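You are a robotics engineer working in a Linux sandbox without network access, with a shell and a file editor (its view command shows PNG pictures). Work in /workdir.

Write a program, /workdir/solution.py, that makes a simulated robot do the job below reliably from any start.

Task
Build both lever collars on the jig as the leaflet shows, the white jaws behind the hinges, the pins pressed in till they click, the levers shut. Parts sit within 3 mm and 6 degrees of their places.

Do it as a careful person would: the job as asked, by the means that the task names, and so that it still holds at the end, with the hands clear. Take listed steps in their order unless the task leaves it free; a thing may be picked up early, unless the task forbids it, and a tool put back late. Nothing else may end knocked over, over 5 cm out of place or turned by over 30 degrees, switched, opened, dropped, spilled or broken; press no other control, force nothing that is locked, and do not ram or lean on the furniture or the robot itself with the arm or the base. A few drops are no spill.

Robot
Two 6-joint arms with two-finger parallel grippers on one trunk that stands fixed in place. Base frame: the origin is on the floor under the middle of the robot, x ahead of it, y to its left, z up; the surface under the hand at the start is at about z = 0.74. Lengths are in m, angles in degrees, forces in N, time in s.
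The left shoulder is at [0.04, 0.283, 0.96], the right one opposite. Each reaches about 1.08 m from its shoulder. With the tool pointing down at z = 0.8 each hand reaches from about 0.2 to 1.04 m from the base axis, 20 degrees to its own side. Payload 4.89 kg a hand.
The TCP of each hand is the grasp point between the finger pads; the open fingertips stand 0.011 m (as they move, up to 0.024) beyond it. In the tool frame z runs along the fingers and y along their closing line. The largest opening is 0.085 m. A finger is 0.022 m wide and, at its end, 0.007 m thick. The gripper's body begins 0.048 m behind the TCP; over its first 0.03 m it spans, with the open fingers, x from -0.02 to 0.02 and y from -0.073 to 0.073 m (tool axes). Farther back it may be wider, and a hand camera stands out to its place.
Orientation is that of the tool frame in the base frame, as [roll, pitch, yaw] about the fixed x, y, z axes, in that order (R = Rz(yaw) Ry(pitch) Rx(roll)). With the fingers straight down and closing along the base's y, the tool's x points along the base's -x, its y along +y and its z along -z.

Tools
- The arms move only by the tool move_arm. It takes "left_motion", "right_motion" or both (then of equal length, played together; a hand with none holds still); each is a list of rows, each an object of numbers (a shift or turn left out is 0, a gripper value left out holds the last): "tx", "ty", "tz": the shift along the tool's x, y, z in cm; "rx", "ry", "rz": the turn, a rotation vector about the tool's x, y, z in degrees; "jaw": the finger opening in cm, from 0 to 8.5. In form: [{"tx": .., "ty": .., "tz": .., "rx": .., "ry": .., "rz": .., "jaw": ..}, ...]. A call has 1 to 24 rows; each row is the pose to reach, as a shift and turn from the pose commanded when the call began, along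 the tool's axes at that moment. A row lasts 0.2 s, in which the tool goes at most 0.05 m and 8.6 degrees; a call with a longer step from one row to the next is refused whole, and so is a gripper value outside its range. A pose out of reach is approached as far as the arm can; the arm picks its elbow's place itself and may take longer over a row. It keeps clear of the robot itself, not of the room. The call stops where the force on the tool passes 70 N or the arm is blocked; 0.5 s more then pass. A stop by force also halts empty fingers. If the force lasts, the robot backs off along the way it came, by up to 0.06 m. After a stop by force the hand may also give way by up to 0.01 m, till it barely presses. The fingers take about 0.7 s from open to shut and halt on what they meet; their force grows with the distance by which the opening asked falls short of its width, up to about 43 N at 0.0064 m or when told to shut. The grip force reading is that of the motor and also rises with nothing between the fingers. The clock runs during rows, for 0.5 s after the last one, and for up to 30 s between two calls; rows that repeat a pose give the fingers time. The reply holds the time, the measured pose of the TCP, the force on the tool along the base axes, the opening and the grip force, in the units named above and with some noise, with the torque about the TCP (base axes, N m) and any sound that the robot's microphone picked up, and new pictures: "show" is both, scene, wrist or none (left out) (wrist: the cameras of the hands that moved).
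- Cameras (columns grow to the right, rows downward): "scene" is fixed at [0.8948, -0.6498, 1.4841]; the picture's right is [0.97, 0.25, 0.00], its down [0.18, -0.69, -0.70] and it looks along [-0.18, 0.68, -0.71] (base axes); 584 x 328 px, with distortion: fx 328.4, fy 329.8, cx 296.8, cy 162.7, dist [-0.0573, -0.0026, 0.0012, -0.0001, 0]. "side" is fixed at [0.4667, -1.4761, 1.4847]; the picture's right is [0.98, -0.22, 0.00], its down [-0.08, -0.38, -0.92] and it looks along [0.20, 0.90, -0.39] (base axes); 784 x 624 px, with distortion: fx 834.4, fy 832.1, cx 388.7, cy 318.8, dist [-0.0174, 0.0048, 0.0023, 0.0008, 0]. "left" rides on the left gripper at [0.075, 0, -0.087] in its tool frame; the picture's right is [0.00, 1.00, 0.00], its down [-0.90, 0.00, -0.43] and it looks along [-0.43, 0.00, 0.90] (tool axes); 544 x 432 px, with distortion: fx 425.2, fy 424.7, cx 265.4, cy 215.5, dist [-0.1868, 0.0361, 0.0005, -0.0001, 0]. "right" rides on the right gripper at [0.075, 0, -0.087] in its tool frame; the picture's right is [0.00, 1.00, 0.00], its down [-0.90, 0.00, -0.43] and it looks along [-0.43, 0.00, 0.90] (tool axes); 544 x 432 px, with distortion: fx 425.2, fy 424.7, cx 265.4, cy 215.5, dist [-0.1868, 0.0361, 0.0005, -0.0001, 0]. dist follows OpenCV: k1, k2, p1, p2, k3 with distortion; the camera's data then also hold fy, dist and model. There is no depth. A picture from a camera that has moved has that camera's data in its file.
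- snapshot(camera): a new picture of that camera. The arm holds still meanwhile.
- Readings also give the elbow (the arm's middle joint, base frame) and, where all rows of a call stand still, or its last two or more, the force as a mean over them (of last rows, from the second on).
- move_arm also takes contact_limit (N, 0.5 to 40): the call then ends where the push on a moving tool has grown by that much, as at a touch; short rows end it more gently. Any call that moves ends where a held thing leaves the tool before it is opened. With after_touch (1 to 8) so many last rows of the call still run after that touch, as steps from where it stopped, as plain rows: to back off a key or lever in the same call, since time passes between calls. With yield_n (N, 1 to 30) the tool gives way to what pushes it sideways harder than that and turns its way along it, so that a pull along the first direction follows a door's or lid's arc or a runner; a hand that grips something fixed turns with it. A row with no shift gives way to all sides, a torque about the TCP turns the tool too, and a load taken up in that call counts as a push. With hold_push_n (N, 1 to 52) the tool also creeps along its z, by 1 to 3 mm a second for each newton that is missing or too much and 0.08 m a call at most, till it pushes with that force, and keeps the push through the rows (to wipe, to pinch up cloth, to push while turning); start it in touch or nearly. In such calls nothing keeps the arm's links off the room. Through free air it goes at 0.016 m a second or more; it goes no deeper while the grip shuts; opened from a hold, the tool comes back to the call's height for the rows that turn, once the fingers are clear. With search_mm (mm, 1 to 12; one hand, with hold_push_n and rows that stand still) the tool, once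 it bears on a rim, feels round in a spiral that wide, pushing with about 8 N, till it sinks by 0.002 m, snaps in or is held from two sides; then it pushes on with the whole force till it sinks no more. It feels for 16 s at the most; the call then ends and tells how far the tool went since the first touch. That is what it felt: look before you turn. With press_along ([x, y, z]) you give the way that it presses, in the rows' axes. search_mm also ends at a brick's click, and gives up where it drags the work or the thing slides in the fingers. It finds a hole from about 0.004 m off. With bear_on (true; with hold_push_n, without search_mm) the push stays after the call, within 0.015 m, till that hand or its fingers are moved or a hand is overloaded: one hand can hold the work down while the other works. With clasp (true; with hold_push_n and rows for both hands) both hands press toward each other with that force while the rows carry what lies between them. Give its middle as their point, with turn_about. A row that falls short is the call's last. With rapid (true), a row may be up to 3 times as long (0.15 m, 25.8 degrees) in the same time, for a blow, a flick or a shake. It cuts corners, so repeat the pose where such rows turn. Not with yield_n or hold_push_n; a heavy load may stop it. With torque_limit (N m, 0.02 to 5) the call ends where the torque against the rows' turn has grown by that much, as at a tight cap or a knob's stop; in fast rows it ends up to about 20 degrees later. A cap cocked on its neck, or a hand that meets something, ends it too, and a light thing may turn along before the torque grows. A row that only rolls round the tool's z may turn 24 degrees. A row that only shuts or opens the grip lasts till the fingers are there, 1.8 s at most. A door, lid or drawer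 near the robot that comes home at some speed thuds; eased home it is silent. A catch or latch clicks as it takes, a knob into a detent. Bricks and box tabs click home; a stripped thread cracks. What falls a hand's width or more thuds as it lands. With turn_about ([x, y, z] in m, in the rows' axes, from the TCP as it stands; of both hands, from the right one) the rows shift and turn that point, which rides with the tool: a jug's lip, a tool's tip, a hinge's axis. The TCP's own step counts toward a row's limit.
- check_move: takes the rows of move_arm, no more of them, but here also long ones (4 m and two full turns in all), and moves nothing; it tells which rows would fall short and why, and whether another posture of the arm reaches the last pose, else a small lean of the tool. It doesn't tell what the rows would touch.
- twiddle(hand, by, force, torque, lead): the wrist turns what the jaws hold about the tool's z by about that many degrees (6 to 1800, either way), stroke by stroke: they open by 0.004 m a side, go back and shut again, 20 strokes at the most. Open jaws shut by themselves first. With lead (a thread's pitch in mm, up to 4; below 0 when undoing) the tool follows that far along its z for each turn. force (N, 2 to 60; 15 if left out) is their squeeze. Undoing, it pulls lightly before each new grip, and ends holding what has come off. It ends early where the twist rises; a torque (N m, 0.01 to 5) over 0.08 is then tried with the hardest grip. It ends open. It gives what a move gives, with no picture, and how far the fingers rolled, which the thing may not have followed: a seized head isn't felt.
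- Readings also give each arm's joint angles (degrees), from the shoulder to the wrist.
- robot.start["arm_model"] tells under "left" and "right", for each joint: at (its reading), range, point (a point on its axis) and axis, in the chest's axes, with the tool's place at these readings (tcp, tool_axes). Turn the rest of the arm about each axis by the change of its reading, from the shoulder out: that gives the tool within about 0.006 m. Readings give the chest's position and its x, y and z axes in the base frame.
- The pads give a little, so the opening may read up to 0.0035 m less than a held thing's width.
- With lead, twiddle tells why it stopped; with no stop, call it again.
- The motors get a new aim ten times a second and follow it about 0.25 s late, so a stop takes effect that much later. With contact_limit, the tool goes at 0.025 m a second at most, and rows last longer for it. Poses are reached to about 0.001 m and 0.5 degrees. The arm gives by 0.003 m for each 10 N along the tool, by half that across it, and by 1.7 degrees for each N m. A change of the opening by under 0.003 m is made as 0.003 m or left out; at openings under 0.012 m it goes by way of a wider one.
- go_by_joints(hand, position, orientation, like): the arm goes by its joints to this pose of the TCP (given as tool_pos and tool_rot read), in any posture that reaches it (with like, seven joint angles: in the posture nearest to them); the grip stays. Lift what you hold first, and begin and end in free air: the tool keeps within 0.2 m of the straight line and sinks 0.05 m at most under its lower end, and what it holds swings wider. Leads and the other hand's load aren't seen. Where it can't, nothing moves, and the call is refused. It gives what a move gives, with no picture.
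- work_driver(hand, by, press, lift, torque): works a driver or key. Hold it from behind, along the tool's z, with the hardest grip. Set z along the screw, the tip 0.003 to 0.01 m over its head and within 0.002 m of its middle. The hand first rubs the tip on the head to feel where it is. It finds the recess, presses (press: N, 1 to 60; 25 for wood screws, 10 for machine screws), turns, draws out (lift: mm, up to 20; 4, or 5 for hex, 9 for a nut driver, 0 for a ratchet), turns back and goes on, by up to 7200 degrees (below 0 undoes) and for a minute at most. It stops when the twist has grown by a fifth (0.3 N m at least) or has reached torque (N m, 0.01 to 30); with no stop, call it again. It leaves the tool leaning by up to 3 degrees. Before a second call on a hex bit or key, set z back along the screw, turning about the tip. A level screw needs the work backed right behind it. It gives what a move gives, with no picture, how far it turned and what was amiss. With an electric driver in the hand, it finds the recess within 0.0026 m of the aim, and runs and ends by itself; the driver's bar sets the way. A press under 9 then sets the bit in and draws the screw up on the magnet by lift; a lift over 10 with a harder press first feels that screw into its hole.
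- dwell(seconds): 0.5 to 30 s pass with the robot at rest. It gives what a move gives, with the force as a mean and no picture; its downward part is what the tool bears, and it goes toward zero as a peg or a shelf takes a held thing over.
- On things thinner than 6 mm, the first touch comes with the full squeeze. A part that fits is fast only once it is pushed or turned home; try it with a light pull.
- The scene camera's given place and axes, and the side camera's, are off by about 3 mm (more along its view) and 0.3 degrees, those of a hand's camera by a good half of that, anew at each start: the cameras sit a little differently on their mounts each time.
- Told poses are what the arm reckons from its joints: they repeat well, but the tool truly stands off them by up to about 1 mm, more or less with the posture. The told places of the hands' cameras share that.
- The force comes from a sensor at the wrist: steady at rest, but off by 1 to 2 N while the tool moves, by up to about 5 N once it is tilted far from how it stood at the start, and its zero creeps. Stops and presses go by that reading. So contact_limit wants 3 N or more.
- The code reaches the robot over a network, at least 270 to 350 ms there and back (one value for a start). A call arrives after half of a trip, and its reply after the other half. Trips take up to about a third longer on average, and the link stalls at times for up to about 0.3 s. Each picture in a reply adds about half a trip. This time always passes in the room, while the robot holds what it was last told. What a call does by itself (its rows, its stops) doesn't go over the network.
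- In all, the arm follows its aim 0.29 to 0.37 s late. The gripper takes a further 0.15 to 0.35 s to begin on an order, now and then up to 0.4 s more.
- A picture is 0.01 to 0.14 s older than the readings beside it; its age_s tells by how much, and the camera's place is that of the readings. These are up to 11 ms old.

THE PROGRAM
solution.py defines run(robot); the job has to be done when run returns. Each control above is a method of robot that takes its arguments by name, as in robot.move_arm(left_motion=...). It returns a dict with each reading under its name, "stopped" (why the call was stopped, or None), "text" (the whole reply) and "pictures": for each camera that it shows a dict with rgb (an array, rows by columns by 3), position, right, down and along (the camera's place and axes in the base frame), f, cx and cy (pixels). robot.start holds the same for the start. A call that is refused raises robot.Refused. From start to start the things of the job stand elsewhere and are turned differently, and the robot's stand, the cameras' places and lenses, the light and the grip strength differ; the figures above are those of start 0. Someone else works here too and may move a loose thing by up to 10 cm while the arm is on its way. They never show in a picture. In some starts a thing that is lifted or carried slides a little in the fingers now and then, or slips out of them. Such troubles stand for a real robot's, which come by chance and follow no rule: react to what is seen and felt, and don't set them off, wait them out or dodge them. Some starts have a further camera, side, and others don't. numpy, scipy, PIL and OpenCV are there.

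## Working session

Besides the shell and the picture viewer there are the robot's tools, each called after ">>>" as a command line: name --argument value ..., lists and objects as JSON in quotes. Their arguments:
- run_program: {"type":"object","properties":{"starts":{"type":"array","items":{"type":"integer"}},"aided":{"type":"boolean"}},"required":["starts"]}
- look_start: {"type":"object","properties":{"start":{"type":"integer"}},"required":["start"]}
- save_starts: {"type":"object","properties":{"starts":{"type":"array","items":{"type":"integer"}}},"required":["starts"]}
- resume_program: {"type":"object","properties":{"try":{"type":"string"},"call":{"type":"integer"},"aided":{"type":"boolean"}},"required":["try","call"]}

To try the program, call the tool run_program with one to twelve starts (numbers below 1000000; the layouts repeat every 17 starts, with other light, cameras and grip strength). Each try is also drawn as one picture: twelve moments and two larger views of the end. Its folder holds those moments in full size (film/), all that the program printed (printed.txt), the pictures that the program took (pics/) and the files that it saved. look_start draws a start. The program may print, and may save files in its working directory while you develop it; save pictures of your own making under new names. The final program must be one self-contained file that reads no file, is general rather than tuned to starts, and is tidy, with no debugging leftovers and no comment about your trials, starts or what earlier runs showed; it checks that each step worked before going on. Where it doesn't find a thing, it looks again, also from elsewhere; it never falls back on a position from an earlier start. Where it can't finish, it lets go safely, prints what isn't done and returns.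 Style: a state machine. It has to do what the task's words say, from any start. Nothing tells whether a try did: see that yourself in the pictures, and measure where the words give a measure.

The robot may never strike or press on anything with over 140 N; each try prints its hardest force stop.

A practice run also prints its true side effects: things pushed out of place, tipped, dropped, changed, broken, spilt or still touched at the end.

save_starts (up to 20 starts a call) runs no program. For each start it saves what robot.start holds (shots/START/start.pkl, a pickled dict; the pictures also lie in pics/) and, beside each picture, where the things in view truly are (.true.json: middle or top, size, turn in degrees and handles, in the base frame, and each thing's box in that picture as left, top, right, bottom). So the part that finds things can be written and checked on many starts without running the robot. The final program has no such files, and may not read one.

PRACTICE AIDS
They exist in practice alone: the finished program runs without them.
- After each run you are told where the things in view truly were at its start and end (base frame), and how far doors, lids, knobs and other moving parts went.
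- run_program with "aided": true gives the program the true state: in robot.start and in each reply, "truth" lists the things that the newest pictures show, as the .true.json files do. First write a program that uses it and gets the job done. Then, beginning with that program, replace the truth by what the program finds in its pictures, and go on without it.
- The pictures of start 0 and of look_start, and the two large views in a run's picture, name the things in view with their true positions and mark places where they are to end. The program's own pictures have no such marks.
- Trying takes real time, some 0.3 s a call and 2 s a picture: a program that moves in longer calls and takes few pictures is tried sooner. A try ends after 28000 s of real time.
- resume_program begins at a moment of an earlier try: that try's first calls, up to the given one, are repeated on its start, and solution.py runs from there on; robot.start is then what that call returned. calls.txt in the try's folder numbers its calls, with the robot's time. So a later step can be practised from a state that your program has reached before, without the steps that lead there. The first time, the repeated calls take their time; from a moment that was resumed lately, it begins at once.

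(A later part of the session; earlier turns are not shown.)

```bash
cd /workdir && sed -n 1,330p src/h_job.py
```

```text
# ----------------------------------------------------------------------------
# The job, as a state machine.
# ----------------------------------------------------------------------------

LEVER_OPEN = turn(Z, -12)                        # how a lever stands until it is pinned
LEVER_BESIDE = shift(0.5, 19.5) @ turn(Z, -38)   # on the rib, before it slides between the lugs
# Heights over the seat: where a part enters, where it is surely in, where it is let go; and a step of search.
ENTRIES = {RING: (5, 2.7, -2, 1.4), PAD: (31, 25, 17, 0.7), JAW: (31, 25, 17, 0.7), PIN: (35, 25, 17, 1.3)}
SEARCH_PATTERN = np.r_[[(0, 0), (0, 0)], circle(1, 4), circle(1.7, 6, 45)]
SLIDE_GAPS = (0.55, 0.9, 0.3, 0.55, 1.2)         # between a sliding lever and the rib, try by try
PRESS_FORCES = {PIN: (15, 25, 35, 45, 52, 52), PAD: (8, 20), JAW: (8, 20)}
TRIES_PER_STEP, MOST_TROUBLES = 10, 60


def note(*words):
    print(*words)


def raised(T, level):
    return shift(z=max(level - T[2, 3], 0)) @ T


class Step:
    """One item of the leaflet: a part of some kind goes to its seat on the jig or on the ring of an earlier step.

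    `after` are the steps that must be done first.  A step that `shuts` an earlier one turns that one's lever home.
    """

    def __init__(self, name, kind, local, on, after=(), shuts=None):
        self.name, self.kind, self.local, self.on, self.after, self.shuts = name, kind, local, on, after, shuts
        self.part, self.done, self.failures = None, False, 0

    @property
    def base(self):
        return self.on.part if isinstance(self.on, Step) else self.on

    @property
    def seat(self):
        return self.base.at @ self.local

    def error(self, at):
        """Shift and turn from the seat to a part's pose."""
        return min((difference(self.seat, at @ spin) for spin in self.kind.alike), key=lambda v: np.abs(v[3:]).sum())

    def engaged(self, part):
        """Whether the part is in its seat already, so that it is to be set right there."""
        v = self.error(part.at)
        aside, above, tilt = {RING: (3, 2.5, 6), LEVER: (14, 3.5, 10)}.get(self.kind, (2, 22, 7))
        return np.hypot(*v[:2]) < aside and -3.5 < v[2] < above and np.hypot(*v[3:5]) < tilt and -70 < v[5] < 15

    def sits(self):
        """Whether the step's part is where the step is to bring it."""
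        v = self.error(self.part.at)
        if self.kind is LEVER:
            return abs(v[5] - 0.5) < 2.2 if self.shuts else np.hypot(*v[:2]) < 1.3 and -26 < v[5] < 4
        return np.hypot(*v[:2]) < 2.4 and v[2] < 2.2 and abs(v[5]) < (3 if self.kind is RING else 10)

    def stations(self, part):
        if self.kind is LEVER:
            return [self.seat @ LEVER_OPEN] + [self.seat @ LEVER_BESIDE] * (not self.engaged(part))
        return [self.seat @ shift(z=max(ENTRIES[self.kind][2], 0))]


def leaflet(jig):
    rings = [Step(f"ring {k + 1}", RING, boss, jig) for k, boss in enumerate(BOSSES)]
    jaws = [Step(f"jaw in {ring.name}", JAW, SLOTS[0], ring, [ring]) for ring in rings]
    pads = [Step(f"pad {k} in {ring.name}", PAD, SLOTS[k], ring, [ring]) for ring in rings for k in (1, 2, 3)]
    levers = [Step(f"lever of {ring.name}", LEVER, HINGE @ shift(z=LEDGE_HEIGHT), ring, [ring]) for ring in rings]
    pins = [Step(f"pin of {lever.on.name}", PIN, HINGE @ shift(z=1), lever.on, [lever.on, lever]) for lever in levers]
    shuts = [Step(f"shutting the {lever.name}", LEVER, lever.local, lever.on, [lever.on, pin], lever)
             for lever, pin in zip(levers, pins)]
    return rings + jaws + pads + levers + pins + shuts


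class Job:
    """Each state is a method that returns the next one."""

    def __init__(self, robot):
        self.link = Link(robot)
        self.hands = self.left, self.right = Hand(self.link, "left"), Hand(self.link, "right")
        self.world = self.step = self.leg = self.held = self.picked_at = self.origin = None
        self.hand, self.steps, self.troubles, self.inspections = self.right, [], 0, 0

    def run(self):
        state = self.find_jig
        while state:
            try:
                state = state()
            except (Trouble, self.link.robot.Refused) as trouble:
                note("trouble:", trouble)
                self.troubles += 1
                if self.step:
                    self.step.failures += 1
                state = self.recover if self.troubles < MOST_TROUBLES + 5 else None
        undone = [step.name for step in self.steps if not step.done]
        print("not done: " + ", ".join(undone or ["the whole job"]) if undone or not self.steps else "both collars are built")

    # -- moving and looking ---------------------------------------------------

    def go(self, *goals, **options):
        stopped = self.hand.move(*goals, **options)
        self.check_hold(stopped)
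        if stopped:
            raise Trouble(stopped)

    def feel(self, *goals, limit=4.0, step=2.0):
        """Goes slowly through the goals.  Tells whether a touch ended the move."""
        stopped = self.hand.move(*goals, step=step, swing=2.5, contact_limit=limit)
        self.check_hold(stopped)
        return bool(stopped)

    def check_hold(self, stopped):
        part = self.held
        if part and (self.hand.opening < self.leg.grip.width - 3.5 or "left the tool" in (stopped or "")):
            self.held = None
            part.ride(None)
            part.lose(glimpsed=False)
            raise Trouble(f"the {part.kind.name} has left the fingers")

    def tool_for(self, at):
        """The tool's pose with the held part at this pose."""
        return at @ inv(self.held.local)

    def clear_level(self, tools, jaw=None):
        """The lowest height of the tool at which it passes over everything with these poses."""
        gripper = Gripper(*sorted((self.hand.opening, self.hand.opening if jaw is None else jaw)))
        points = np.r_[gripper.fingers, gripper.body]
        if self.held:
            points = np.r_[points, apply(self.held.local, self.held.kind.skin[::3])]
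        relief, tools = Relief(self.world, self.held), np.array(tools)
        rise = np.maximum(relief.rise(carried(tools, points), 10) + (14 if self.held else 9),
                          relief.rise(Posture(self.hand, tools).joints, 60) + 65)
        return (tools[:, 2, 3] + rise).max()

    def travel(self, goal, jaw=None):
        """Rises as far as needed, crosses over, and comes down to the goal."""
        hand = self.hand
        level = self.clear_level([hand.aim] + hand.between(hand.aim, goal, 10, 4), jaw) if self.world else 950
        if level > hand.aim[2, 3] + 1:
            self.go(raised(hand.aim, level), step=25)
        for _ in range(3):
            self.go(raised(goal, level), jaw=jaw, step=30 if self.held else 45)
            if apart(hand.aim, raised(goal, level))[0] < 1.5:
                break
        if level > goal[2, 3] + 0.5:
            self.go(goal, step=15)
        hand.parked = False
        if np.any(np.array(apart(hand.aim, goal)) > (3, 1.5)):
            raise Trouble("the arm fell short")

    def park(self):
        if not self.hand.parked:
            self.travel(upright((520, 400 * self.hand.side, 1020)), 85)
            self.hand.parked = True

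    def use(self, hand):
        """Only one hand is over the work at a time."""
        if hand is not self.hand:
            self.park()
            self.hand = hand

    def views_of(self, points, distance, count, hands=None, earlier=()):
        """Looks at these points from several sides, all with one hand."""
        views = []
        for _ in range(count):
            hand, tool = vantage(hands or self.hands, self.world, np.reshape(points, (-1, 3)), distance, [*earlier, *views])
            self.use(hand)
            self.travel(tool, 85)
            views.append(hand.look())
            hands = [hand]
        return views

    def look_from_above(self, height=45):
        """Rises from where the tool is, opens the fingers and looks."""
        aim = self.hand.aim
        self.go(raised(aim, max(aim[2, 3] + height, self.clear_level([aim], 85))), step=15)
        return self.hand.look(85)

    def sight(self, part, views, spread, guess=None, **options):
        return Sighting(part.kind, part.at if guess is None else guess, views, self.world.things(part), spread, **options)

    def refresh_base(self, views):
        """Measures anew where the jig and the step's ring stand."""
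        jig, base = self.world.jig, self.step.base
        for part in dict.fromkeys((jig, base)):
            sighting = self.sight(part, views, (2, 2, 0.4, 0.05, 0.05, 0.5 if part is jig else 4), reaches=(12, 7, 4, 2.5, 2))
            if sighting.belief > 0.3:
                part.at = sighting.at
            elif part is base:
                jig.known = False
                for step in self.step.after[:1]:
                    step.done = False
                raise Trouble(f"the {part.kind.name} is not where it was")

    def refresh_held(self, view):
        """Measures where the held part sits in the fingers; it may have slid down."""
        part, closing = self.held, self.hand.tool[:3, 1]
        level = unit(cross(closing, Z))
        turned = np.linalg.norm(cross(self.hand.tool[2, :3], self.picked_at[2, :3]))
        spread = (0.5 + 2 * turned, 0.3, 2, 0.5, 2, 2.5 if part.kind is LEVER else 0.7)
        tries = [self.sight(part, [view], spread, shift(z=-slide) @ part.at, reaches=(6, 3, 2), axes=np.c_[level, cross(Z, level), Z])
                 for slide in (0, 3.5, 7, 10.5)]
        best = max(tries, key=lambda s: s.belief - 0.008 * apart(s.at, part.at)[0])
        if best.belief > 0.25:
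            part.at = best.at

    def let_go(self):
        part, self.held = self.held, None
        part.ride(None)
        self.hand.grip(self.leg.grip.opening)

    # -- states: getting to know the work place -------------------------------

    def find_jig(self):
        """Looks for the jig in the first pictures, and then from above, sweeping the table if need be."""
        for hand in self.hands:
            self.hand = hand
            self.park()
        first = sight_jig([View(picture) for picture in self.link.robot.start["pictures"].values()])
        places = [(x, y) for x in (720, 860) for y in (-100, 150, -350, 400)]
        for x, y in ([first.at[:2, 3]] if first else []) + places:
            self.use(self.left if y > 100 else self.right)
            self.travel(upright((min(x - 110, 700), y, 1030)), 85)
            jig = sight_jig([self.hand.look()])
            if jig and jig.belief > 0.35 and jig.shown > 0.6:
                self.world = World(jig.at)
                self.steps = leaflet(self.world.jig)
                return self.survey
        return self.finish

    def survey(self):
        """Calibrates both hand cameras on the jig, and looks over both ends of the board."""
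        world, views = self.world, {}
        for hand in (self.right, self.left):
            hand.mount = np.zeros(6)
            near = self.views_of(apply(world.jig.at, (0, 25 * hand.side, 0)), 210, 3, [hand])
            hand.mount, world.jig.at, score = calibrate(near, world.jig.at, [])
            if score < 0.45:
                raise Trouble("the jig can't be measured")
            places = [(0, -245)] if hand is self.right else [(0, 210), (0, 370)]
            views[hand] = [view for x, y in places for view in self.views_of(apply(world.board.at, (x, y, 0)), 320, 2, [hand])]
        world.board.at = world.jig.at @ inv(JIG_ON_BOARD)
        board = self.sight(world.board, views[self.right] + views[self.left], (5, 5, 0.2, 0.02, 0.02, 2))
        world.board.at = board.at
        world.parts = []
        for place in RACK_PLACES:
            self.add([PAD, JAW], world.board.at @ place, views[self.right], (1.5, 4, 0.3, 0.05, 0.05, 2))
        for x, y in HOLDERS:
            self.add([PIN], world.board.at @ shift(x, y), views[self.right], (1, 1, 0.3, 0.05, 0.05, 0.05))
        for kind, count, home in ((RING, 2, (0, 290)), (LEVER, 2, (0, 290)), (JAW, 2, (-56, -245)), (PAD, 6, (-56, -245)),
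                                  (PIN, 2, (50, -235))):
            for _ in range(count - sum(part.kind is kind for part in world.parts)):
                part = Part(kind, world.board.at @ shift(*home), known=False)
                world.parts.append(part)
                sighting = search(world, kind, views[self.left], part.middle, 250) if home[1] > 0 else None
                if sighting:
                    part.at, part.known = sighting.at, sighting.belief > 0.5 and sighting.at[2, 2] > 0.999
                    part.glimpsed = True
        return self.locate

    def add(self, kinds, at, views, spread):
        """Takes note of the part that stands at this place of a rack or holder, if one does."""
        best = max((Sighting(kind, at, views, self.world.things(), spread, (5, 3, 2)) for kind in kinds), key=lambda s: s.belief)
        if best.belief > 0.2:
            self.world.parts.append(Part(best.kind, best.at))

    def locate(self):
        """Finds the jig and every part whose place isn't known."""
        world = self.world
        if not world.jig.known:
            jig = sight_jig(self.views_of(world.jig.at[:3, 3], 380, 2), [p for p in world.parts if p.known and not p.base])
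            if not jig or jig.belief < 0.2:
                raise Trouble("the jig can't be seen")
            world.jig.at, world.jig.known = jig.at, True
        for part in list(world.parts):
            if not part.known and not self.hunt(part):
                note(f"a {part.kind.name} can't be found")
                world.parts.remove(part)
        return self.choose

    def hunt(self, part):
        """Looks for a part ever farther from where it was, and makes sure of it from close by."""
        world, kind, last = self.world, part.kind, part.middle * (1, 1, 0) + (0, 0, self.world.board.at[2, 3])
        far = 340 if kind in (RING, LEVER) else 270
        around = [last + 170 * flat(angle) for angle in range(90, 450, 60)]
        board = sorted(apply(world.board.at, spread_over((-80, -400, 0), (80, 400, 0), (2, 5, 1))),
                       key=lambda p: np.linalg.norm(p - last))
        if part.glimpsed and self.examine(part):
            return True
        earlier = []
        for centre in [last, last] + [p for p in around + board if world.in_work_area(p)]:
            try:
                views = self.views_of(centre, far, 2, earlier=earlier[-2:])
            except Trouble:
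                continue
            earlier += views
            sighting = search(world, kind, views, centre, 0.5 * far)
            if sighting:
                part.at = sighting.at
                if self.examine(part):
                    return True
        return False

    def examine(self, part):
        part.glimpsed = False
        points = apply(part.at, part.kind.skin[::len(part.kind.skin) // 25])
        views = self.views_of(points, 150 + part.kind.radius, 3)
        sighting = search(self.world, part.kind, views, part.middle, 25)
        if sighting:
            part.at, part.known = sighting.at, True
        return part.known

    # -- states: fitting one part ---------------------------------------------

    def choose(self):
        """Takes the next step of the leaflet that can be done."""
        def possible(step):
            return (not step.done and step.failures < TRIES_PER_STEP and all(s.done for s in step.after)
                    and (step.shuts or step.part or self.loose(step.kind)))

        self.step = step = next(filter(possible, self.steps), None)
        if not step:
            return self.inspect
        note("step:", step.name)
        if step.shuts:
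            step.part = step.shuts.part
            return self.shut
        step.part = step.part or next(filter(step.engaged, self.loose(step.kind)), None)
```

```bash
cd /workdir && sed -n 330,640p src/h_job.py
```

```text
        step.part = step.part or next(filter(step.engaged, self.loose(step.kind)), None)
        return self.check_again if step.part else self.plan

    def loose(self, kind):
        return [p for p in self.world.parts if p.kind is kind and not any(step.part is p for step in self.steps)]

    def plan(self):
        step = self.step
        parts = [step.part] if step.part else self.loose(step.kind)
        whim = 0.7 * max(step.failures - 1, 0)
        legs = [Leg(self.world, self.hands, part, step.stations(part), whim=whim) for part in parts]
        self.leg = min(legs, key=lambda leg: leg.cost + np.linalg.norm(leg.part.middle - step.seat[:3, 3]) / 300)
        if self.leg.cost > REGRASP + 4 and not step.engaged(self.leg.part):
            self.leg = min((Leg(self.world, self.hands, part, step.stations(part), True, whim) for part in parts[:2]),
                           key=lambda leg: leg.cost)
        if not np.isfinite(self.leg.cost):
            self.leg.part.lose()
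            raise Trouble(f"no way to take the {step.kind.name}")
        return self.approach

    def approach(self):
        """Hovers over the part and measures its place once more."""
        leg, part = self.leg, self.leg.part
        self.use(leg.hand)
        tool = part.at @ leg.spin @ leg.tool
        self.travel(raised(tool, max(tool[2, 3] + 50, self.clear_level([tool], 85))), 85)
        views, spread = [self.hand.look()], (2, 2, 0.3, 0.2, 0.2, 0.05 if part.kind is PIN and part.at[2, 2] > 0.99 else 4)
        sighting = self.sight(part, views, spread, reaches=(10, 6, 3, 2))
        if part.kind in (PAD, JAW):
            turned = self.sight(part, views, spread, sighting.at @ part.kind.rivals[0], reaches=(4, 2))
            sighting = turned if turned.belief > sighting.belief + 0.15 and abs(part.at[2, 2]) > 0.9 else sighting
        if sighting.belief < 0.25:
            part.lose(glimpsed=False)
            raise Trouble(f"the {part.kind.name} is not where it was")
        change, part.at = apart(part.at, sighting.at), sighting.at
        return self.pick if change[0] < 4 and change[1] < 10 else self.plan

    def pick(self):
        leg, part, hand = self.leg, self.leg.part, self.hand
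        tool = part.at @ leg.spin @ leg.tool
        closing = tool[:3, 1]
        up = unit(Z - closing * closing[2])
        top = np.max(apply(part.at, part.shape.corners) @ up)
        over = max(top - apply(tool, leg.grip.gripper.fingers).dot(up).min() + 4, 8)
        self.go(pose(up * max(hand.aim[2, 3] - tool[2, 3], over)) @ tool, jaw=leg.grip.opening)
        touched = self.feel(pose(up * over) @ tool, limit=5, step=5) or self.feel(tool, step=3)
        if touched and apart(hand.tool, tool)[0] < 2.5:
            self.go(shift(z=0.7) @ hand.tool)
        elif touched:
            part.lose()
            raise Trouble(f"the fingers met something on the way to the {part.kind.name}")
        if abs(hand.grip(0) - leg.grip.width) > 3:
            hand.grip(leg.grip.opening)
            part.lose()
            raise Trouble(f"the fingers missed the {part.kind.name}")
        part.at = part.at @ leg.spin
        self.held, self.picked_at, self.origin = part, hand.tool, part.at
        part.ride(hand)
        part.local[1, 3] = inv(leg.tool)[1, 3]
        if part is self.step.part:
            return self.align
        return self.set_down if leg.via is not None else self.slide_in if part.kind is LEVER else self.insert

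    def set_down(self):
        """Stands the part where it can be taken in a better way."""
        part, via = self.held, self.leg.via
        self.travel(self.tool_for(shift(z=14) @ via))
        self.refresh_held(self.hand.look())
        self.go(self.tool_for(shift(z=8) @ via))
        if self.feel(self.tool_for(shift(z=-4) @ via), limit=3.5, step=1.5):
            self.go(shift(z=0.3) @ self.hand.tool)
        self.let_go()
        sighting = self.sight(part, [self.look_from_above()], UPRIGHT, via, reaches=(12, 7, 4, 2))
        part.at = sighting.at
        if sighting.belief < 0.45:
            part.lose()
        return self.locate

    def insert(self):
        """Lowers a ring, pad, jaw or pin straight into its seat, trying round about if it is blocked."""
        step, part = self.step, self.held
        mouth, inside, release, pitch = ENTRIES[part.kind]

        def tool_at(height, offset=(0, 0)):
            return self.tool_for(step.seat @ shift(*offset, height) @ self.leg.goal_spin)

        self.travel(tool_at(mouth + 12))
        for attempt, offset in enumerate(pitch * SEARCH_PATTERN):
            if attempt in (0, 1, 6):
                view = self.hand.look()
                self.refresh_base([view])
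                self.refresh_held(view)
            self.go(tool_at(mouth + 4, offset), step=8)
            touched = self.feel(tool_at(release, offset), limit=5)
            height = step.error(part.at)[2]
            if height < inside:
                break
            if touched and abs(height - mouth) < 3:
                part.at = shift(z=mouth - height) @ part.at
            self.go(tool_at(mouth + 4, offset), step=8)
        else:
            for earlier in step.after:
                earlier.done = False
            raise Trouble(f"the {part.kind.name} doesn't go in")
        if touched and part.kind is RING:
            self.go(shift(z=0.3) @ self.hand.tool)
        self.let_go()
        step.part = part
        return self.check

    def slide_in(self):
        """Stands a lever's barrel on the rib, which is as high as the lower lug, and slides it between the lugs."""
        step, part = self.step, self.held

        def tool_at(place, height):
            return self.tool_for(step.seat @ shift(z=height) @ place)

        outside = shift(8, 6) @ LEVER_BESIDE
        way = [LEVER_BESIDE @ nudge(t * difference(LEVER_BESIDE, LEVER_OPEN)) for t in np.linspace(0, 1, 4)]
        self.travel(tool_at(outside, 6))
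        for gap in SLIDE_GAPS:
            view = self.hand.look()
            self.refresh_base([view])
            self.refresh_held(view)
            self.go(tool_at(outside, 4.5), tool_at(LEVER_BESIDE, 4.5), step=5)
            if self.feel(tool_at(LEVER_BESIDE, -3.5), limit=3.5, step=0.8):
                part.at = shift(z=-step.error(part.at)[2]) @ part.at
                self.go(tool_at(LEVER_BESIDE, gap))
                path = [tool_at(place, gap) for place in way]
                self.feel(*path[1:], limit=3.5)
                self.refresh_base([self.hand.look()])
                if np.hypot(*step.error(part.at)[:2]) < 4:
                    return self.align
                self.feel(path[0], limit=6)
            self.go(tool_at(outside, 6), step=5)
        raise Trouble("the lever doesn't go between the lugs")

    def align(self):
        """Sets a held ring right on its boss, or a held lever under the pin's hole, and lets it go."""
        step, part = self.step, self.held
        goal = LEVER_OPEN if part.kind is LEVER else np.eye(4)
        if part is step.part:
            view = self.hand.look()
            self.refresh_base([view])
            self.refresh_held(view)
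        for _ in range(3):
            now = nudge(step.error(part.at) * (1, 1, 0, 0, 0, 1))
            if np.all(np.array(apart(now, goal)) < (0.6, 1.5)):
                break
            self.feel(step.seat @ goal @ inv(step.seat @ now) @ self.hand.tool, limit=3.5, step=1)
            self.refresh_base([self.hand.look()])
        self.let_go()
        step.part = part
        return self.check

    # -- states: checking, pressing, shutting ---------------------------------

    def measure(self, step, views):
        """Measures how a step's part lies in its seat.  Tells whether it is seen there at all."""
        part, v = step.part, step.error(step.part.at)
        if part.kind in PRESS_FORCES:
            guesses = [step.seat @ shift(z=height) for height in (0, 6, 12, 18)]
            tries = [self.sight(part, views, (0.5, 0.5, 1.5, 0.7, 0.7, 0.7), guess, reaches=(5, 3, 2)) for guess in guesses]
        else:
            guess = step.seat @ nudge(v * (1, 1, 0, 0, 0, 1))
            tries = [self.sight(part, views, (2, 2, 0.3, 0.5, 0.5, 5), guess, reaches=(10, 6, 3, 2))]
        best = max(tries, key=lambda s: s.belief)
        if best.belief > 0.3:
            part.at = best.at
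            part.ride(step.base)
        return best.belief > 0.3

    def check(self):
        """Looks at the part that has just been let go."""
        views = [self.look_from_above()]
        self.refresh_base(views)
        return self.verdict if self.measure(self.step, views) else self.check_again

    def check_again(self):
        """Looks at the step's seat from two sides."""
        step, part = self.step, self.step.part
        skin = part.kind.skin[part.kind.skin[:, 2] > part.kind.skin[:, 2].max() - 1]
        views = self.views_of(apply(step.seat, skin[::len(skin) // 12]), 190, 2)
        self.refresh_base(views)
        if self.measure(step, views) and step.engaged(part):
            return self.verdict
        for other in self.steps:
            if other.part is part:
                other.part, other.done = None, False
        part.ride(None)
        part.lose(glimpsed=False)
        raise Trouble(f"the {part.kind.name} is not in its seat")

    def verdict(self):
        step = self.step
        step.done = step.sits() and step.kind is not PIN
        step.failures += not step.done
        if step.done or step.failures >= TRIES_PER_STEP:
            return self.choose
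        return self.shut if step.shuts else self.press if step.kind in PRESS_FORCES else self.plan

    def press(self):
        """Presses a pin, or a pad that stands proud, home with the closed fingertips."""
        step, part = self.step, self.step.part
        top = apply(step.seat, (0, 0, part.shape.corners[:, 2].max()))
        height, tools = max(step.error(part.at)[2], 0), []
        for yaw, tilt in itertools.product(range(-180, 180, 30), (0, 12, -12, 24, -24)):
            corner = shift(-6.1 * np.sign(tilt), 0, fingertip(0) - 5.3)
            tools.append(pose(top + 4.9 * Z) @ turn(Z, yaw) @ DOWN @ turn(Y, -tilt) @ inv(corner))
        tools = np.array(tools)
        hand, k = easiest(self.hands, shift(z=2) @ tools, SHUT_GRIPPER, Relief(self.world, part), 40 * (1 + tools[:, 2, 2]))
        self.use(hand)
        self.travel(shift(z=height + 10) @ tools[k], 0)
        hand.grip(0)
        clicked = False
        if self.feel(shift(z=0.3) @ tools[k]):
            for force in PRESS_FORCES[part.kind]:
                reply = hand.play([hand.aim] * 8, hold_push_n=force, press_along=(-hand.aim[2, :3]).tolist())
                clicked = "heard" in reply["text"]
                if clicked or reply["stopped"] or (part.kind is not PIN and hand.tool[2, 3] < tools[k][2, 3] + 1):
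                    break
        left = hand.tool[2, 3] - tools[k][2, 3]
        hand.aim = hand.tool
        self.go(shift(z=25) @ hand.aim, step=12)
        if left > 2 and not clicked:
            raise Trouble(f"the {part.kind.name} doesn't go home")
        part.at = step.seat
        step.done = self.measure(step, [self.look_from_above(15)]) and step.sits()
        return self.choose

    def shut(self):
        """Swings a pinned lever home with the side of the closed fingers."""
        step, part = self.step, self.step.part

        def sweep(side, margin=7):
            """The tool's poses on the way, with its x along or against the lever's outward normal."""
            finger = shift(-28.5, 50.6, 12) @ turn(Z, 37) @ shift(11, 0, fingertip(0)) @ turn(Z, 90 + 90 * side) @ DOWN
            angles = np.linspace(min(step.error(part.at)[5], 0) - margin, 1 + step.failures * 0.7, 5)
            return [step.seat @ turn(Z, angle) @ finger for angle in angles]

        hand, k = easiest(self.hands, [sweep(side) for side in (1, -1)], SHUT_GRIPPER, Relief(self.world, part))
        self.use(hand)
        self.travel(shift(z=50) @ sweep((1, -1)[k])[0], 85)
        views = [hand.look()]
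        self.refresh_base(views)
        if not self.measure(step, views):
            return self.check_again
        path = sweep((1, -1)[k])
        self.go(shift(z=50) @ path[0], jaw=0)
        hand.grip(0)
        if self.feel(path[0], step=4):
            raise Trouble("the fingers met something beside the lever")
        self.feel(*path[1:], limit=3.5)
        self.go(path[1], step=5)
        return self.check

    def inspect(self):
        """Looks both collars over, and takes up again what is amiss."""
        self.inspections += 1
        if self.inspections > 3:
            return self.finish
        amiss = []
        for ring in (step for step in self.steps if step.kind is RING and step.done):
            self.step = ring
            views = self.views_of(apply(ring.seat, (15, 10, 25)), 220, 3)
            self.refresh_base(views)
            amiss += [step for step in self.steps if ring in (step, step.on) and step.done
                      and (step.kind is not LEVER or step.shuts) and not (self.measure(step, views) and step.sits())]
        for step in amiss:
            note("amiss:", step.name)
            step.done = False
        return self.choose if amiss else self.finish

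    # -- states: getting out of trouble, and ending ---------------------------

    def recover(self):
        """Frees the hand: a held part is left in its seat, or put back, or lowered where it is."""
        part, hand = self.held, self.hand
        hand.aim = hand.tool
        if part and not self.step.engaged(part):
            if self.leg.via is not self.origin:
                self.leg.via = self.origin
                return self.set_down
            self.feel(shift(z=self.world.table - apply(part.at, part.shape.corners)[:, 2].min()) @ hand.aim, step=4)
        if part:
            self.let_go()
            part.lose()
        if self.world:
            self.go(raised(hand.aim, self.clear_level([hand.aim], 85)), step=12)
        if self.troubles >= MOST_TROUBLES:
            return self.finish
        return self.find_jig if not self.world else self.locate if self.world.parts else self.survey

    def finish(self):
        self.step = None
        for hand in (self.hand, *self.hands):
            self.hand = hand
            self.park()


def run(robot):
    Job(robot).run()
```

```bash
cd /workdir && cat dev/hooks.py dev/tail.py dev/build.sh dev/replay.py dev/lib.py dev/t8.py dev/pics.py
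```

```text
# ---- development hooks (not part of the final program) ----
import pickle as _pickle, time as _time, os as _os
np.set_printoptions(precision=1, suppress=True, linewidth=220)
_OUT = globals().get("_OUT", ".")
_LOG = open(_OUT + "/log.txt", "w"); _TR = open(_OUT + "/trace.txt", "w"); _REC = open(_OUT + "/replies.pk", "wb")
_N = [0]; _JOB = []
def log(*a):
    print(f"[{_N[0]}]", *a, file=_LOG, flush=True)
note = lambda *a: log("##", *a)
def _record(reply, control, arguments):
    r = dict(reply)
    r["pictures"] = {k: {a: b for a, b in p.items() if a != "rgb"} for k, p in (reply.get("pictures") or {}).items()}
    _pickle.dump((control, arguments, r), _REC); _REC.flush()
_call0, _init0 = Link.call, Link.__init__
def _init(self, robot):
    _init0(self, robot); _record(robot.start, "start", {})
Link.__init__ = _init
def _call(self, control, **arguments):
    reply = _call0(self, control, **arguments)
    _N[0] += 1
    _record(reply, control, arguments)
    R = self.readings
    extra = [l for l in reply["text"].split("\n") if not l.startswith(("left", "right", "chest", "time", "stopped in"))]
    s = ""
    for h in ("left", "right"):
        if h + "_motion" in arguments or (control == "dwell"):
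            s += f" {h[0]}{len(arguments.get(h + '_motion', ()))} p{np.array(R[h + '_tool_pos']) * 1000} r{R[h + '_tool_rot']} F{R[h + '_ft_force']} w{R[h + '_grip_width'] * 1000:.1f}"
    print(f"[{_N[0]}] t{R['time']}{s}", {k: v for k, v in arguments.items() if not k.endswith("_motion") and k != "press_along"} or "", "STOP " + reply["stopped"][:80] if reply["stopped"] else "", extra or "", file=_TR, flush=True)
    return reply
Link.call = _call
_NAMES = dict(ring="collar ring", lever="cam lever", pad="rubber pad", jaw="clamp jaw", pin="hinge pin", jig="collar jig", board="collar board")
def _truth(kind, at):
    T = [t for t in _JOB[0].link.readings.get("truth", []) if t["name"] == _NAMES[kind.name] and "size" in t]
    if not T: return ""
    m = apply(at, kind.middle)
    t = min(T, key=lambda t: np.linalg.norm(np.array(t["centre"]) * 1000 - m))
    return f"T:{m - np.array(t['centre']) * 1000} yaw {wrap(heading(at[:3, 0]) - t['yaw']):.1f} tilt {angle_between(at[:3, 2], Z):.0f}/{t['tilt']}"
def _pose(at):
    return f"{at[:3, 3]} y{heading(at[:3, 0]):.1f} t{angle_between(at[:3, 2], Z):.1f}"
_jobinit = Job.__init__
def _ji(self, robot):
    _JOB[:] = [self]; _jobinit(self, robot)
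Job.__init__ = _ji
def _wrap_state(name):
    f = getattr(Job, name)
    def g(self):
        t0 = _time.process_time()
        log(f"> {name} t{self.link.readings['time']:.0f}")
        r = f(self)
        if name == "plan":
            L = self.leg
            T = L.part.at @ L.spin @ L.tool
            log(f"  leg {L.hand.name} cost {L.cost:.1f} grip {L.kind.grips.index(L.grip)} part {_pose(L.part.at)} lean {angle_between(T[:3, 2], -Z):.0f} roll {float(Posture(L.hand, T).roll):.0f} via {None if L.via is None else _pose(L.via)} cpu {_time.process_time() - t0:.1f}")
        if name == "survey":
            log("  mounts", *(np.array2string(h.mount, precision=3) for h in self.hands))
            for p in [self.world.jig, self.world.board] + self.world.parts: log("  ", p.kind.name, p.known, _pose(p.at))
        return r
    g.__name__ = name
    setattr(Job, name, g)
for _n in "find_jig survey locate plan approach pick set_down insert slide_in align check check_again press shut inspect recover finish".split():
    _wrap_state(_n)
_SIGHTS = []
_sight0 = Job.sight
def _sight(self, part, views, spread, guess=None, **o):
    s = _sight0(self, part, views, spread, guess, **o)
    s.n, s.before = _N[0], part.at
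    if _os.environ.get("KEEP"): _SIGHTS.append(s)
    if s.views:
        log(f"    sight {part.kind.name}{'*' if part is self.held else ''} b{s.belief:.2f} e{s.edges:.2f} c{s.colour:.2f} n{s.fit.count} d{np.r_[s.at[:3, 3] - part.at[:3, 3], wrap(heading(s.at[:3, 0]) - heading(part.at[:3, 0]))]} {_truth(part.kind, s.at)}")
    else: log("    sight", part.kind.name, "out of view")
    return s
Job.sight = _sight
_measure0 = Job.measure
def _measure(self, step, views):
    r = _measure0(self, step, views)
    log(f"  measure {step.name}: {r} err {step.error(step.part.at)}")
    return r
Job.measure = _measure
_search0 = search
def search(world, kind, views, around, radius):
    t0 = _time.process_time(); s = _search0(world, kind, views, around, radius)
    log(f"  search {kind.name} at {around} cpu {_time.process_time() - t0:.1f}", s and f"b{s.belief:.2f} {_pose(s.at)} {_truth(kind, s.at)}")
    if s and _os.environ.get("KEEP"): s.n = _N[0]; _SIGHTS.append(s)
    return s
_feel0 = Job.feel
def _feel(self, *a, **k):
    r = _feel0(self, *a, **k)
    if self.held and self.step: log(f"    feel {r} err {self.step.error(self.held.at)} F{self.hand.force}")
    elif r: log(f"    feel touched, short by {self.hand.tool[:3, 3] - a[-1][:3, 3]} F{self.hand.force}")
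    return r
Job.feel = _feel
_cal0 = calibrate
def calibrate(*a):
    r = _cal0(*a); log("  calibrate", r[0], _pose(r[1]), round(r[2], 2), _truth(JIG, r[1])); return r

_run0 = run
def run(robot):
    import traceback, time
    t0 = time.process_time()
    try:
        _run0(robot)
    except Exception:
        log('CRASH', traceback.format_exc()); print('crash logged')
    log('cpu', round(time.process_time() - t0, 1))
#!/bin/sh
# dev/build.sh        -> solution.py with dev logging;  dev/build.sh final -> clean solution.py
cd /workdir
if [ "$1" = final ]; then cat src/[a-z]_*.py > solution.py; else cat src/[a-z]_*.py dev/hooks.py "$@" dev/tail.py > solution.py; fi
python -m py_compile solution.py && wc -l solution.py
"""replay.py run [upto]: runs the current source on the recorded replies of a run (offline); logs go to v/replay/."""
import sys, os; sys.path.insert(0, 'dev')
from lib import *
class Done(BaseException): pass
def rundir(r):
    return glob.glob(f'runs/{r}')[0] if '_' in r else sorted(glob.glob(f'runs/{int(r):03d}_*'))[0]
def replies(D):
    out = []
    with open(D + '/replies.pk', 'rb') as f:
        while True:
            try: out.append(pickle.load(f))
            except EOFError: return out
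import functools
@functools.lru_cache(None)
def numbering(D):
    calls = [n for n, (c, a, r) in enumerate(replies(D)) if r['pictures']]
    files = sorted({int(os.path.basename(f).split('_')[0]) for f in glob.glob(D + '/pics/*.png')})
    return dict(zip(calls, files))
def with_pictures(D, n, r):
    r = dict(r); r['pictures'] = {k: dict(p, rgb=cv2.imread(f'{D}/pics/{numbering(D)[n]:03d}_{k}.png')[..., ::-1].copy()) for k, p in r['pictures'].items()}
    return r
def mounts(D):
    import re
    l = [l for l in open(D + '/log.txt') if 'mounts' in l][-1]
    return dict(zip(('left', 'right'), (np.array(x.split(), float) for x in re.findall(r'\[([^\]]*)\]', l)[1:])))
@functools.lru_cache(8)
def cached(D): return replies(D)
def view_at(g, run, n):
    D = rundir(run); R = cached(D); r = with_pictures(D, n, R[n][2]); name = list(r['pictures'])[0]
    class Rb: start = {**R[0][2], **r}
    h = g['Hand'](g['Link'](Rb), name); h.mount = mounts(D)[name]
    v = h.view(r['pictures'][name]); v.truth = r.get('truth', []); v.n = n
    return v
class Robot:
    class Refused(Exception): pass
    def __init__(self, D, upto):
        self.D, self.R, self.n, self.upto = D, replies(D), 0, upto
        self.start = with_pictures(D, 0, self.R[0][2])
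    def move_arm(self, **a):
        self.n += 1
        if self.n >= len(self.R) or self.n > self.upto: raise Done('end')
        c, b, r = self.R[self.n]
        if set(a) != set(b): raise Done(f'diverged at {self.n}')
        return with_pictures(self.D, self.n, r)
def replay(run, upto=10 ** 6, own=False):
    D = rundir(run); os.makedirs('v/replay', exist_ok=True); os.environ['KEEP'] = '1'
    g = {'_OUT': 'v/replay'}
    for m in ([D + '/solution.py'] if own else SRC + ['dev/hooks.py']): exec(compile(open(m).read(), m, 'exec'), g)
    try: g['Job'](Robot(D, upto)).run()
    except Done as e: print(e)
    return g
if __name__ == '__main__':
    g = replay(sys.argv[1], int(sys.argv[2]) if len(sys.argv) > 2 else 10 ** 6)
import pickle, glob, sys, json, time
import cv2, numpy as np
def load(*mods):
    g = {}
    for m in mods:
        exec(compile(open(m).read(), m, 'exec'), g)
    return g
def draw(fit, k, sc=2, crop=True, gamma=0.7, pad=25):
    view = fit.scenes(fit.v)[k][0]
    im = cv2.resize((255 * (view.rgb[..., ::-1] / 255) ** gamma).astype('u1'), None, fx=sc, fy=sc, interpolation=cv2.INTER_CUBIC)
    i = 0; allp = []
    S = fit.scenes(fit.v)
    for kk, n, e in fit.edges:
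        a = fit.agree[i:i + len(e.pixels)]; i += len(e.pixels)
        if kk != k or not len(a): continue
        uv = view.project(e.points(S[k][2][n]), S[k][1]); allp.append(uv)
        for p, q, t in zip(uv, a, e.trust):
            c = (0, 255, 0) if q > 0.4 else (0, 0, 255) if t > 0.4 else (255, 128, 0)
            cv2.circle(im, tuple(np.round(((p + .5) * sc - .5) * 16).astype(int)), 14, c, -1, cv2.LINE_AA, 4)
    if crop and allp:
        p = np.concatenate(allp); a = np.maximum(p.min(0) - pad, 0).astype(int) * sc; b = (p.max(0) + pad).astype(int) * sc
        im = im[a[1]:b[1], a[0]:b[0]]
    return im
def sheet(out, ims, cols):
    h = max(i.shape[0] for i in ims); w = max(i.shape[1] for i in ims)
    ims = [cv2.copyMakeBorder(i, 0, h - i.shape[0], 0, w - i.shape[1], 0) for i in ims]
    while len(ims) % cols: ims.append(ims[0] * 0)
    cv2.imwrite(out, np.vstack([np.hstack(ims[i:i + cols]) for i in range(0, len(ims), cols)]))
SRC = sorted(glob.glob('src/[a-z]_*.py'))
def tags(run):
    out = []
    for l in open(f'{run}/log.txt'):
        w = l.split()
        if len(w) > 2 and w[0].startswith('['):
            out.append((int(w[0][1:-1]), w[1], w[2], w[3:]))
    return out
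def getview(g, run, n, name=None, mount=None):
    pics, R = pickle.load(open(f'{run}/c{n:03d}.pk', 'rb'))
    name = name or list(pics)[0]
    class Rb: start = R
    h = g['Hand'](g['Link'](Rb), name)
    if mount is not None: h.mount = mount
    v = h.view(pics[name]); v.truth = R.get('truth', []); v.n = n
    return v
RUNS = ['runs/011_start7'] + sorted(glob.glob('runs/012_*'))
def alltruth(run):
    out = {}
    for f in sorted(glob.glob(f'{run}/c*.pk')):
        for t in pickle.load(open(f, 'rb'))[1].get('truth', []):
            if 'size' in t: out[(t['name'], tuple(np.round(t['centre'], 2)))] = t
    return list(out.values())
def jigxy(run):
    return np.array([t for t in alltruth(run) if t['name'] == 'collar jig'][0]['centre'][:2]) * 1000
# offline planner scenarios
import sys; sys.path.insert(0,'dev')
from lib import *
g=load(*SRC); globals().update(g)
np.set_printoptions(precision=0,suppress=True)
class Rb: start=pickle.load(open('shots/0/start.pkl','rb'))
def world(jx,jy):
    J=Job(Rb); W=J.world=World(shift(jx,jy,766)); J.steps=leaflet(W.jig)
    for k,pl in enumerate(RACK_PLACES): W.parts.append(Part(JAW if k in (0,6) else PAD, W.board.at@pl))
    for x,y in HOLDERS: W.parts.append(Part(PIN, W.board.at@shift(x,y)))
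    return J,W
def show(J,step,part,tag):
    t=time.time(); J.step=step; step.part=None
    J.loose=lambda k:[part] if part else [p for p in J.world.parts if p.kind is k and not p.base]
    for _ in range(4):
        try: J.plan()
        except Trouble as e: print(tag,e); return
        L=J.leg; T=L.part.at@L.spin@L.tool; G=(step.stations(L.part)[0]@L.goal_spin if L.via is None else L.via)@L.tool
        print(f'{tag:14s}{L.hand.name:6s}cost {L.cost:.1f} grip {L.kind.grips.index(L.grip)} lean {angle_between(T[:3,2],-Z):.0f}->{angle_between(G[:3,2],-Z):.0f} roll {float(Posture(L.hand,T).roll):.0f}->{float(Posture(L.hand,G).roll):.0f} tip {(T@shift(z=fingertip(L.grip.width)))[:3,3]} via {None if L.via is None else (L.via[:3,3],L.via[2,:3].round(1))} {time.time()-t:.1f}s')
        if L.via is None: break
        L.part.at=L.via; part=L.part; tag='   then'; t=time.time()
for jx,jy in ((727,-70),(827,-20),(677,-120)):
    print('=== jig',jx,jy)
    J,W=world(jx,jy); B=W.board.at
    for k,(p,yaw) in enumerate((((-60,190),120),((-110,330),-10))):
        r=Part(RING,B@shift(*p)@turn(Z,yaw)); W.parts.append(r); show(J,J.steps[k],r,'ring')
        r.at=J.steps[k].seat; r.ride(W.jig); J.steps[k].part=r
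    for k in range(2,10):
        show(J,J.steps[k],None,J.steps[k].name[:14]); p=J.leg.part; p.at=J.steps[k].seat; p.ride(J.steps[k].base); J.steps[k].part=p
    for rest,yaw in ((0,0),(0,90),(0,180),(0,-90),(1,30),(1,200),(2,100),(2,-60)):
        l=Part(LEVER,B@shift(70,230)@turn(Z,yaw)@LEVER.rests[rest]); W.parts.append(l); show(J,J.steps[10+(yaw>50)],l,f'lever {rest} {yaw}'); W.parts.remove(l)
    for k in (10,11):
        l=Part(LEVER,J.steps[k].seat@LEVER_OPEN); W.parts.append(l); l.ride(J.steps[k].base)
    show(J,J.steps[12],None,'pin')
    for yaw,p in ((0,(75,-230)),(90,(30,-200)),(180,(75,-230)),(-60,(50,-235))):
        l=Part(PIN,B@shift(*p)@turn(Z,yaw)@PIN.rests[0]); W.parts.append(l); show(J,J.steps[13],l,f'pin lying {yaw}'); W.parts.remove(l)
    for rest,yaw in ((1,0),(2,100)):
        l=Part(PAD,B@shift(70,-100)@turn(Z,yaw)@PAD.rests[rest]); W.parts.append(l); show(J,J.steps[5],l,f'pad lying {rest}'); W.parts.remove(l)
# pics.py out cols scale run:calls[:crop]...   montage of the program's pictures
import sys; sys.path.insert(0,'dev')
from replay import *
ims=[]
for a in sys.argv[4:]:
    r,ns,*c=a.split(':'); D=rundir(r)
    for n in ns.split(','):
      for f in sorted(glob.glob(f'{D}/pics/{numbering(D)[int(n)]:03d}_*.png')):
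        im=(255*(cv2.imread(f)/255.)**float(os.environ.get('G',.8))).astype('u1')
        if c: x0,y0,x1,y1=map(int,c[0].split(',')); im=im[y0:y1,x0:x1]
        s=float(sys.argv[3]); im=cv2.resize(im,None,fx=s,fy=s,interpolation=cv2.INTER_CUBIC if s>1 else cv2.INTER_AREA)
        cv2.putText(im,f'{D[5:]} {n}',(5,14),0,.45,(0,255,255),1,cv2.LINE_AA); ims.append(im)
sheet(sys.argv[1],ims,int(sys.argv[2]))
```

```bash
cd /workdir && ls runs/ runs/013_start2 runs/013_start2/film; grep -n "##\|> " runs/013_start2/log.txt | head -150
```

```text
runs/:
002_start2
003_start2
004_start9
005_start9
006_start9
007_start0
007_start5
007_start7
007_start9
008_start0
008_start3
009_start3
011_start7
012_start18
012_start21
012_start27
012_start28
012_start30
012_start31
012_start33
013_start2

runs/013_start2:
calls.txt
film
film.png
log.txt
pics
printed.txt
replies.pk
solution.py
trace.txt

runs/013_start2/film:
00_0s.png
01_57s.png
02_145s.png
03_228s.png
04_354s.png
05_546s.png
06_909s.png
07_1119s.png
08_1376s.png
09_1691s.png
10_2092s.png
11_2443s.png
1:[0] > find_jig t0
2:[6] > survey t13
27:[34] > locate t90
28:[34] ## step: ring 1
29:[34] > plan t90
31:[34] > approach t90
33:[36] > pick t123
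34:[40] > insert t132
41:[49] > check t150
45:[51] ## step: ring 2
46:[51] > plan t153
48:[51] > approach t153
50:[53] > pick t157
51:[57] > insert t166
53:[61] ## trouble: the jig is not where it was
54:[61] > recover t174
55:[61] > set_down t174
62:[71] > locate t192
63:[75] ## step: ring 2
64:[75] > plan t203
66:[75] > approach t203
68:[77] > pick t210
69:[81] > insert t218
71:[85] ## trouble: the jig is not where it was
72:[85] > recover t227
73:[85] > set_down t227
80:[96] > locate t246
81:[100] ## step: ring 2
82:[100] > plan t256
84:[100] > approach t256
86:[102] > pick t261
87:[106] > insert t270
94:[114] > check t286
98:[116] ## step: jaw in ring 1
99:[116] > plan t289
101:[116] > approach t289
104:[119] > pick t298
105:[123] > insert t306
113:[131] > check t324
121:[133] ## step: jaw in ring 2
122:[133] > plan t327
124:[133] > approach t327
127:[136] > pick t336
128:[140] > insert t344
136:[148] > check t361
144:[150] ## step: pad 1 in ring 1
145:[150] > plan t365
147:[150] > approach t365
150:[153] > pick t374
151:[157] > insert t382
159:[164] > check t396
167:[166] ## step: pad 2 in ring 1
168:[166] > plan t399
170:[166] > approach t399
173:[169] > pick t408
174:[173] > insert t416
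182:[180] > check t430
190:[182] ## step: pad 3 in ring 1
191:[182] > plan t434
193:[182] > approach t434
196:[184] > pick t440
197:[188] > insert t448
205:[195] > check t462
213:[197] > press t466
219:[203] ## step: pad 1 in ring 2
220:[203] > plan t477
222:[203] > approach t477
225:[205] > pick t482
226:[209] > insert t491
234:[216] > check t504
242:[218] > check_again t508
250:[222] ## step: pad 2 in ring 2
251:[222] > plan t518
253:[222] > approach t518
256:[224] > pick t524
257:[228] > insert t532
265:[235] > check t546
273:[237] > check_again t549
281:[241] ## trouble: the pad is not in its seat
282:[241] > recover t559
283:[242] > locate t561
305:[344] ## a pad can't be found
306:[344] ## step: pad 2 in ring 2
307:[344] > plan t935
309:[344] > approach t935
312:[347] > pick t946
313:[351] > insert t955
344:[393] ## trouble: the pad doesn't go in
345:[393] > recover t1018
346:[393] > set_down t1018
353:[403] > locate t1037
354:[403] ## step: ring 2
355:[403] > check_again t1037
359:[407] ## step: pad 2 in ring 2
360:[407] > plan t1048
362:[407] > approach t1048
365:[409] > pick t1054
366:[413] > insert t1062
397:[455] ## trouble: the pad doesn't go in
398:[455] > recover t1126
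399:[455] > set_down t1126
406:[465] > locate t1144
407:[465] ## step: ring 2
408:[465] > check_again t1144
412:[469] ## step: pad 2 in ring 2
413:[469] > plan t1155
415:[469] > approach t1155
418:[471] > pick t1162
419:[475] > insert t1170
450:[517] ## trouble: the pad doesn't go in
451:[517] > recover t1234
452:[517] > set_down t1234
457:[523] ## trouble: the pad has left the fingers
458:[523] > recover t1245
459:[524] > locate t1246
462:[535] ## step: ring 2
463:[535] > check_again t1280
467:[539] ## step: pad 2 in ring 2
468:[539] > plan t1295
470:[539] > approach t1295
473:[542] > pick t1304
474:[546] > insert t1312
505:[588] ## trouble: the pad doesn't go in
506:[588] > recover t1376
507:[588] > set_down t1376
514:[598] > locate t1394
515:[598] ## step: ring 2
516:[598] > check_again t1394
520:[602] ## step: pad 2 in ring 2
521:[602] > plan t1405
523:[602] > approach t1405
526:[604] > pick t1411
527:[608] > insert t1420
558:[650] ## trouble: the pad doesn't go in
559:[650] > recover t1484
560:[650] > set_down t1484
567:[660] > locate t1502
568:[660] ## step: ring 2
569:[660] > check_again t1502
573:[664] ## step: pad 2 in ring 2
574:[664] > plan t1513
576:[664] > approach t1513
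579:[666] > pick t1520
580:[670] > insert t1528
611:[712] ## trouble: the pad doesn't go in
612:[712] > recover t1591
613:[712] > set_down t1591
614:[714] ## trouble: the pad has left the fingers
615:[714] > recover t1596
616:[715] > locate t1597
```

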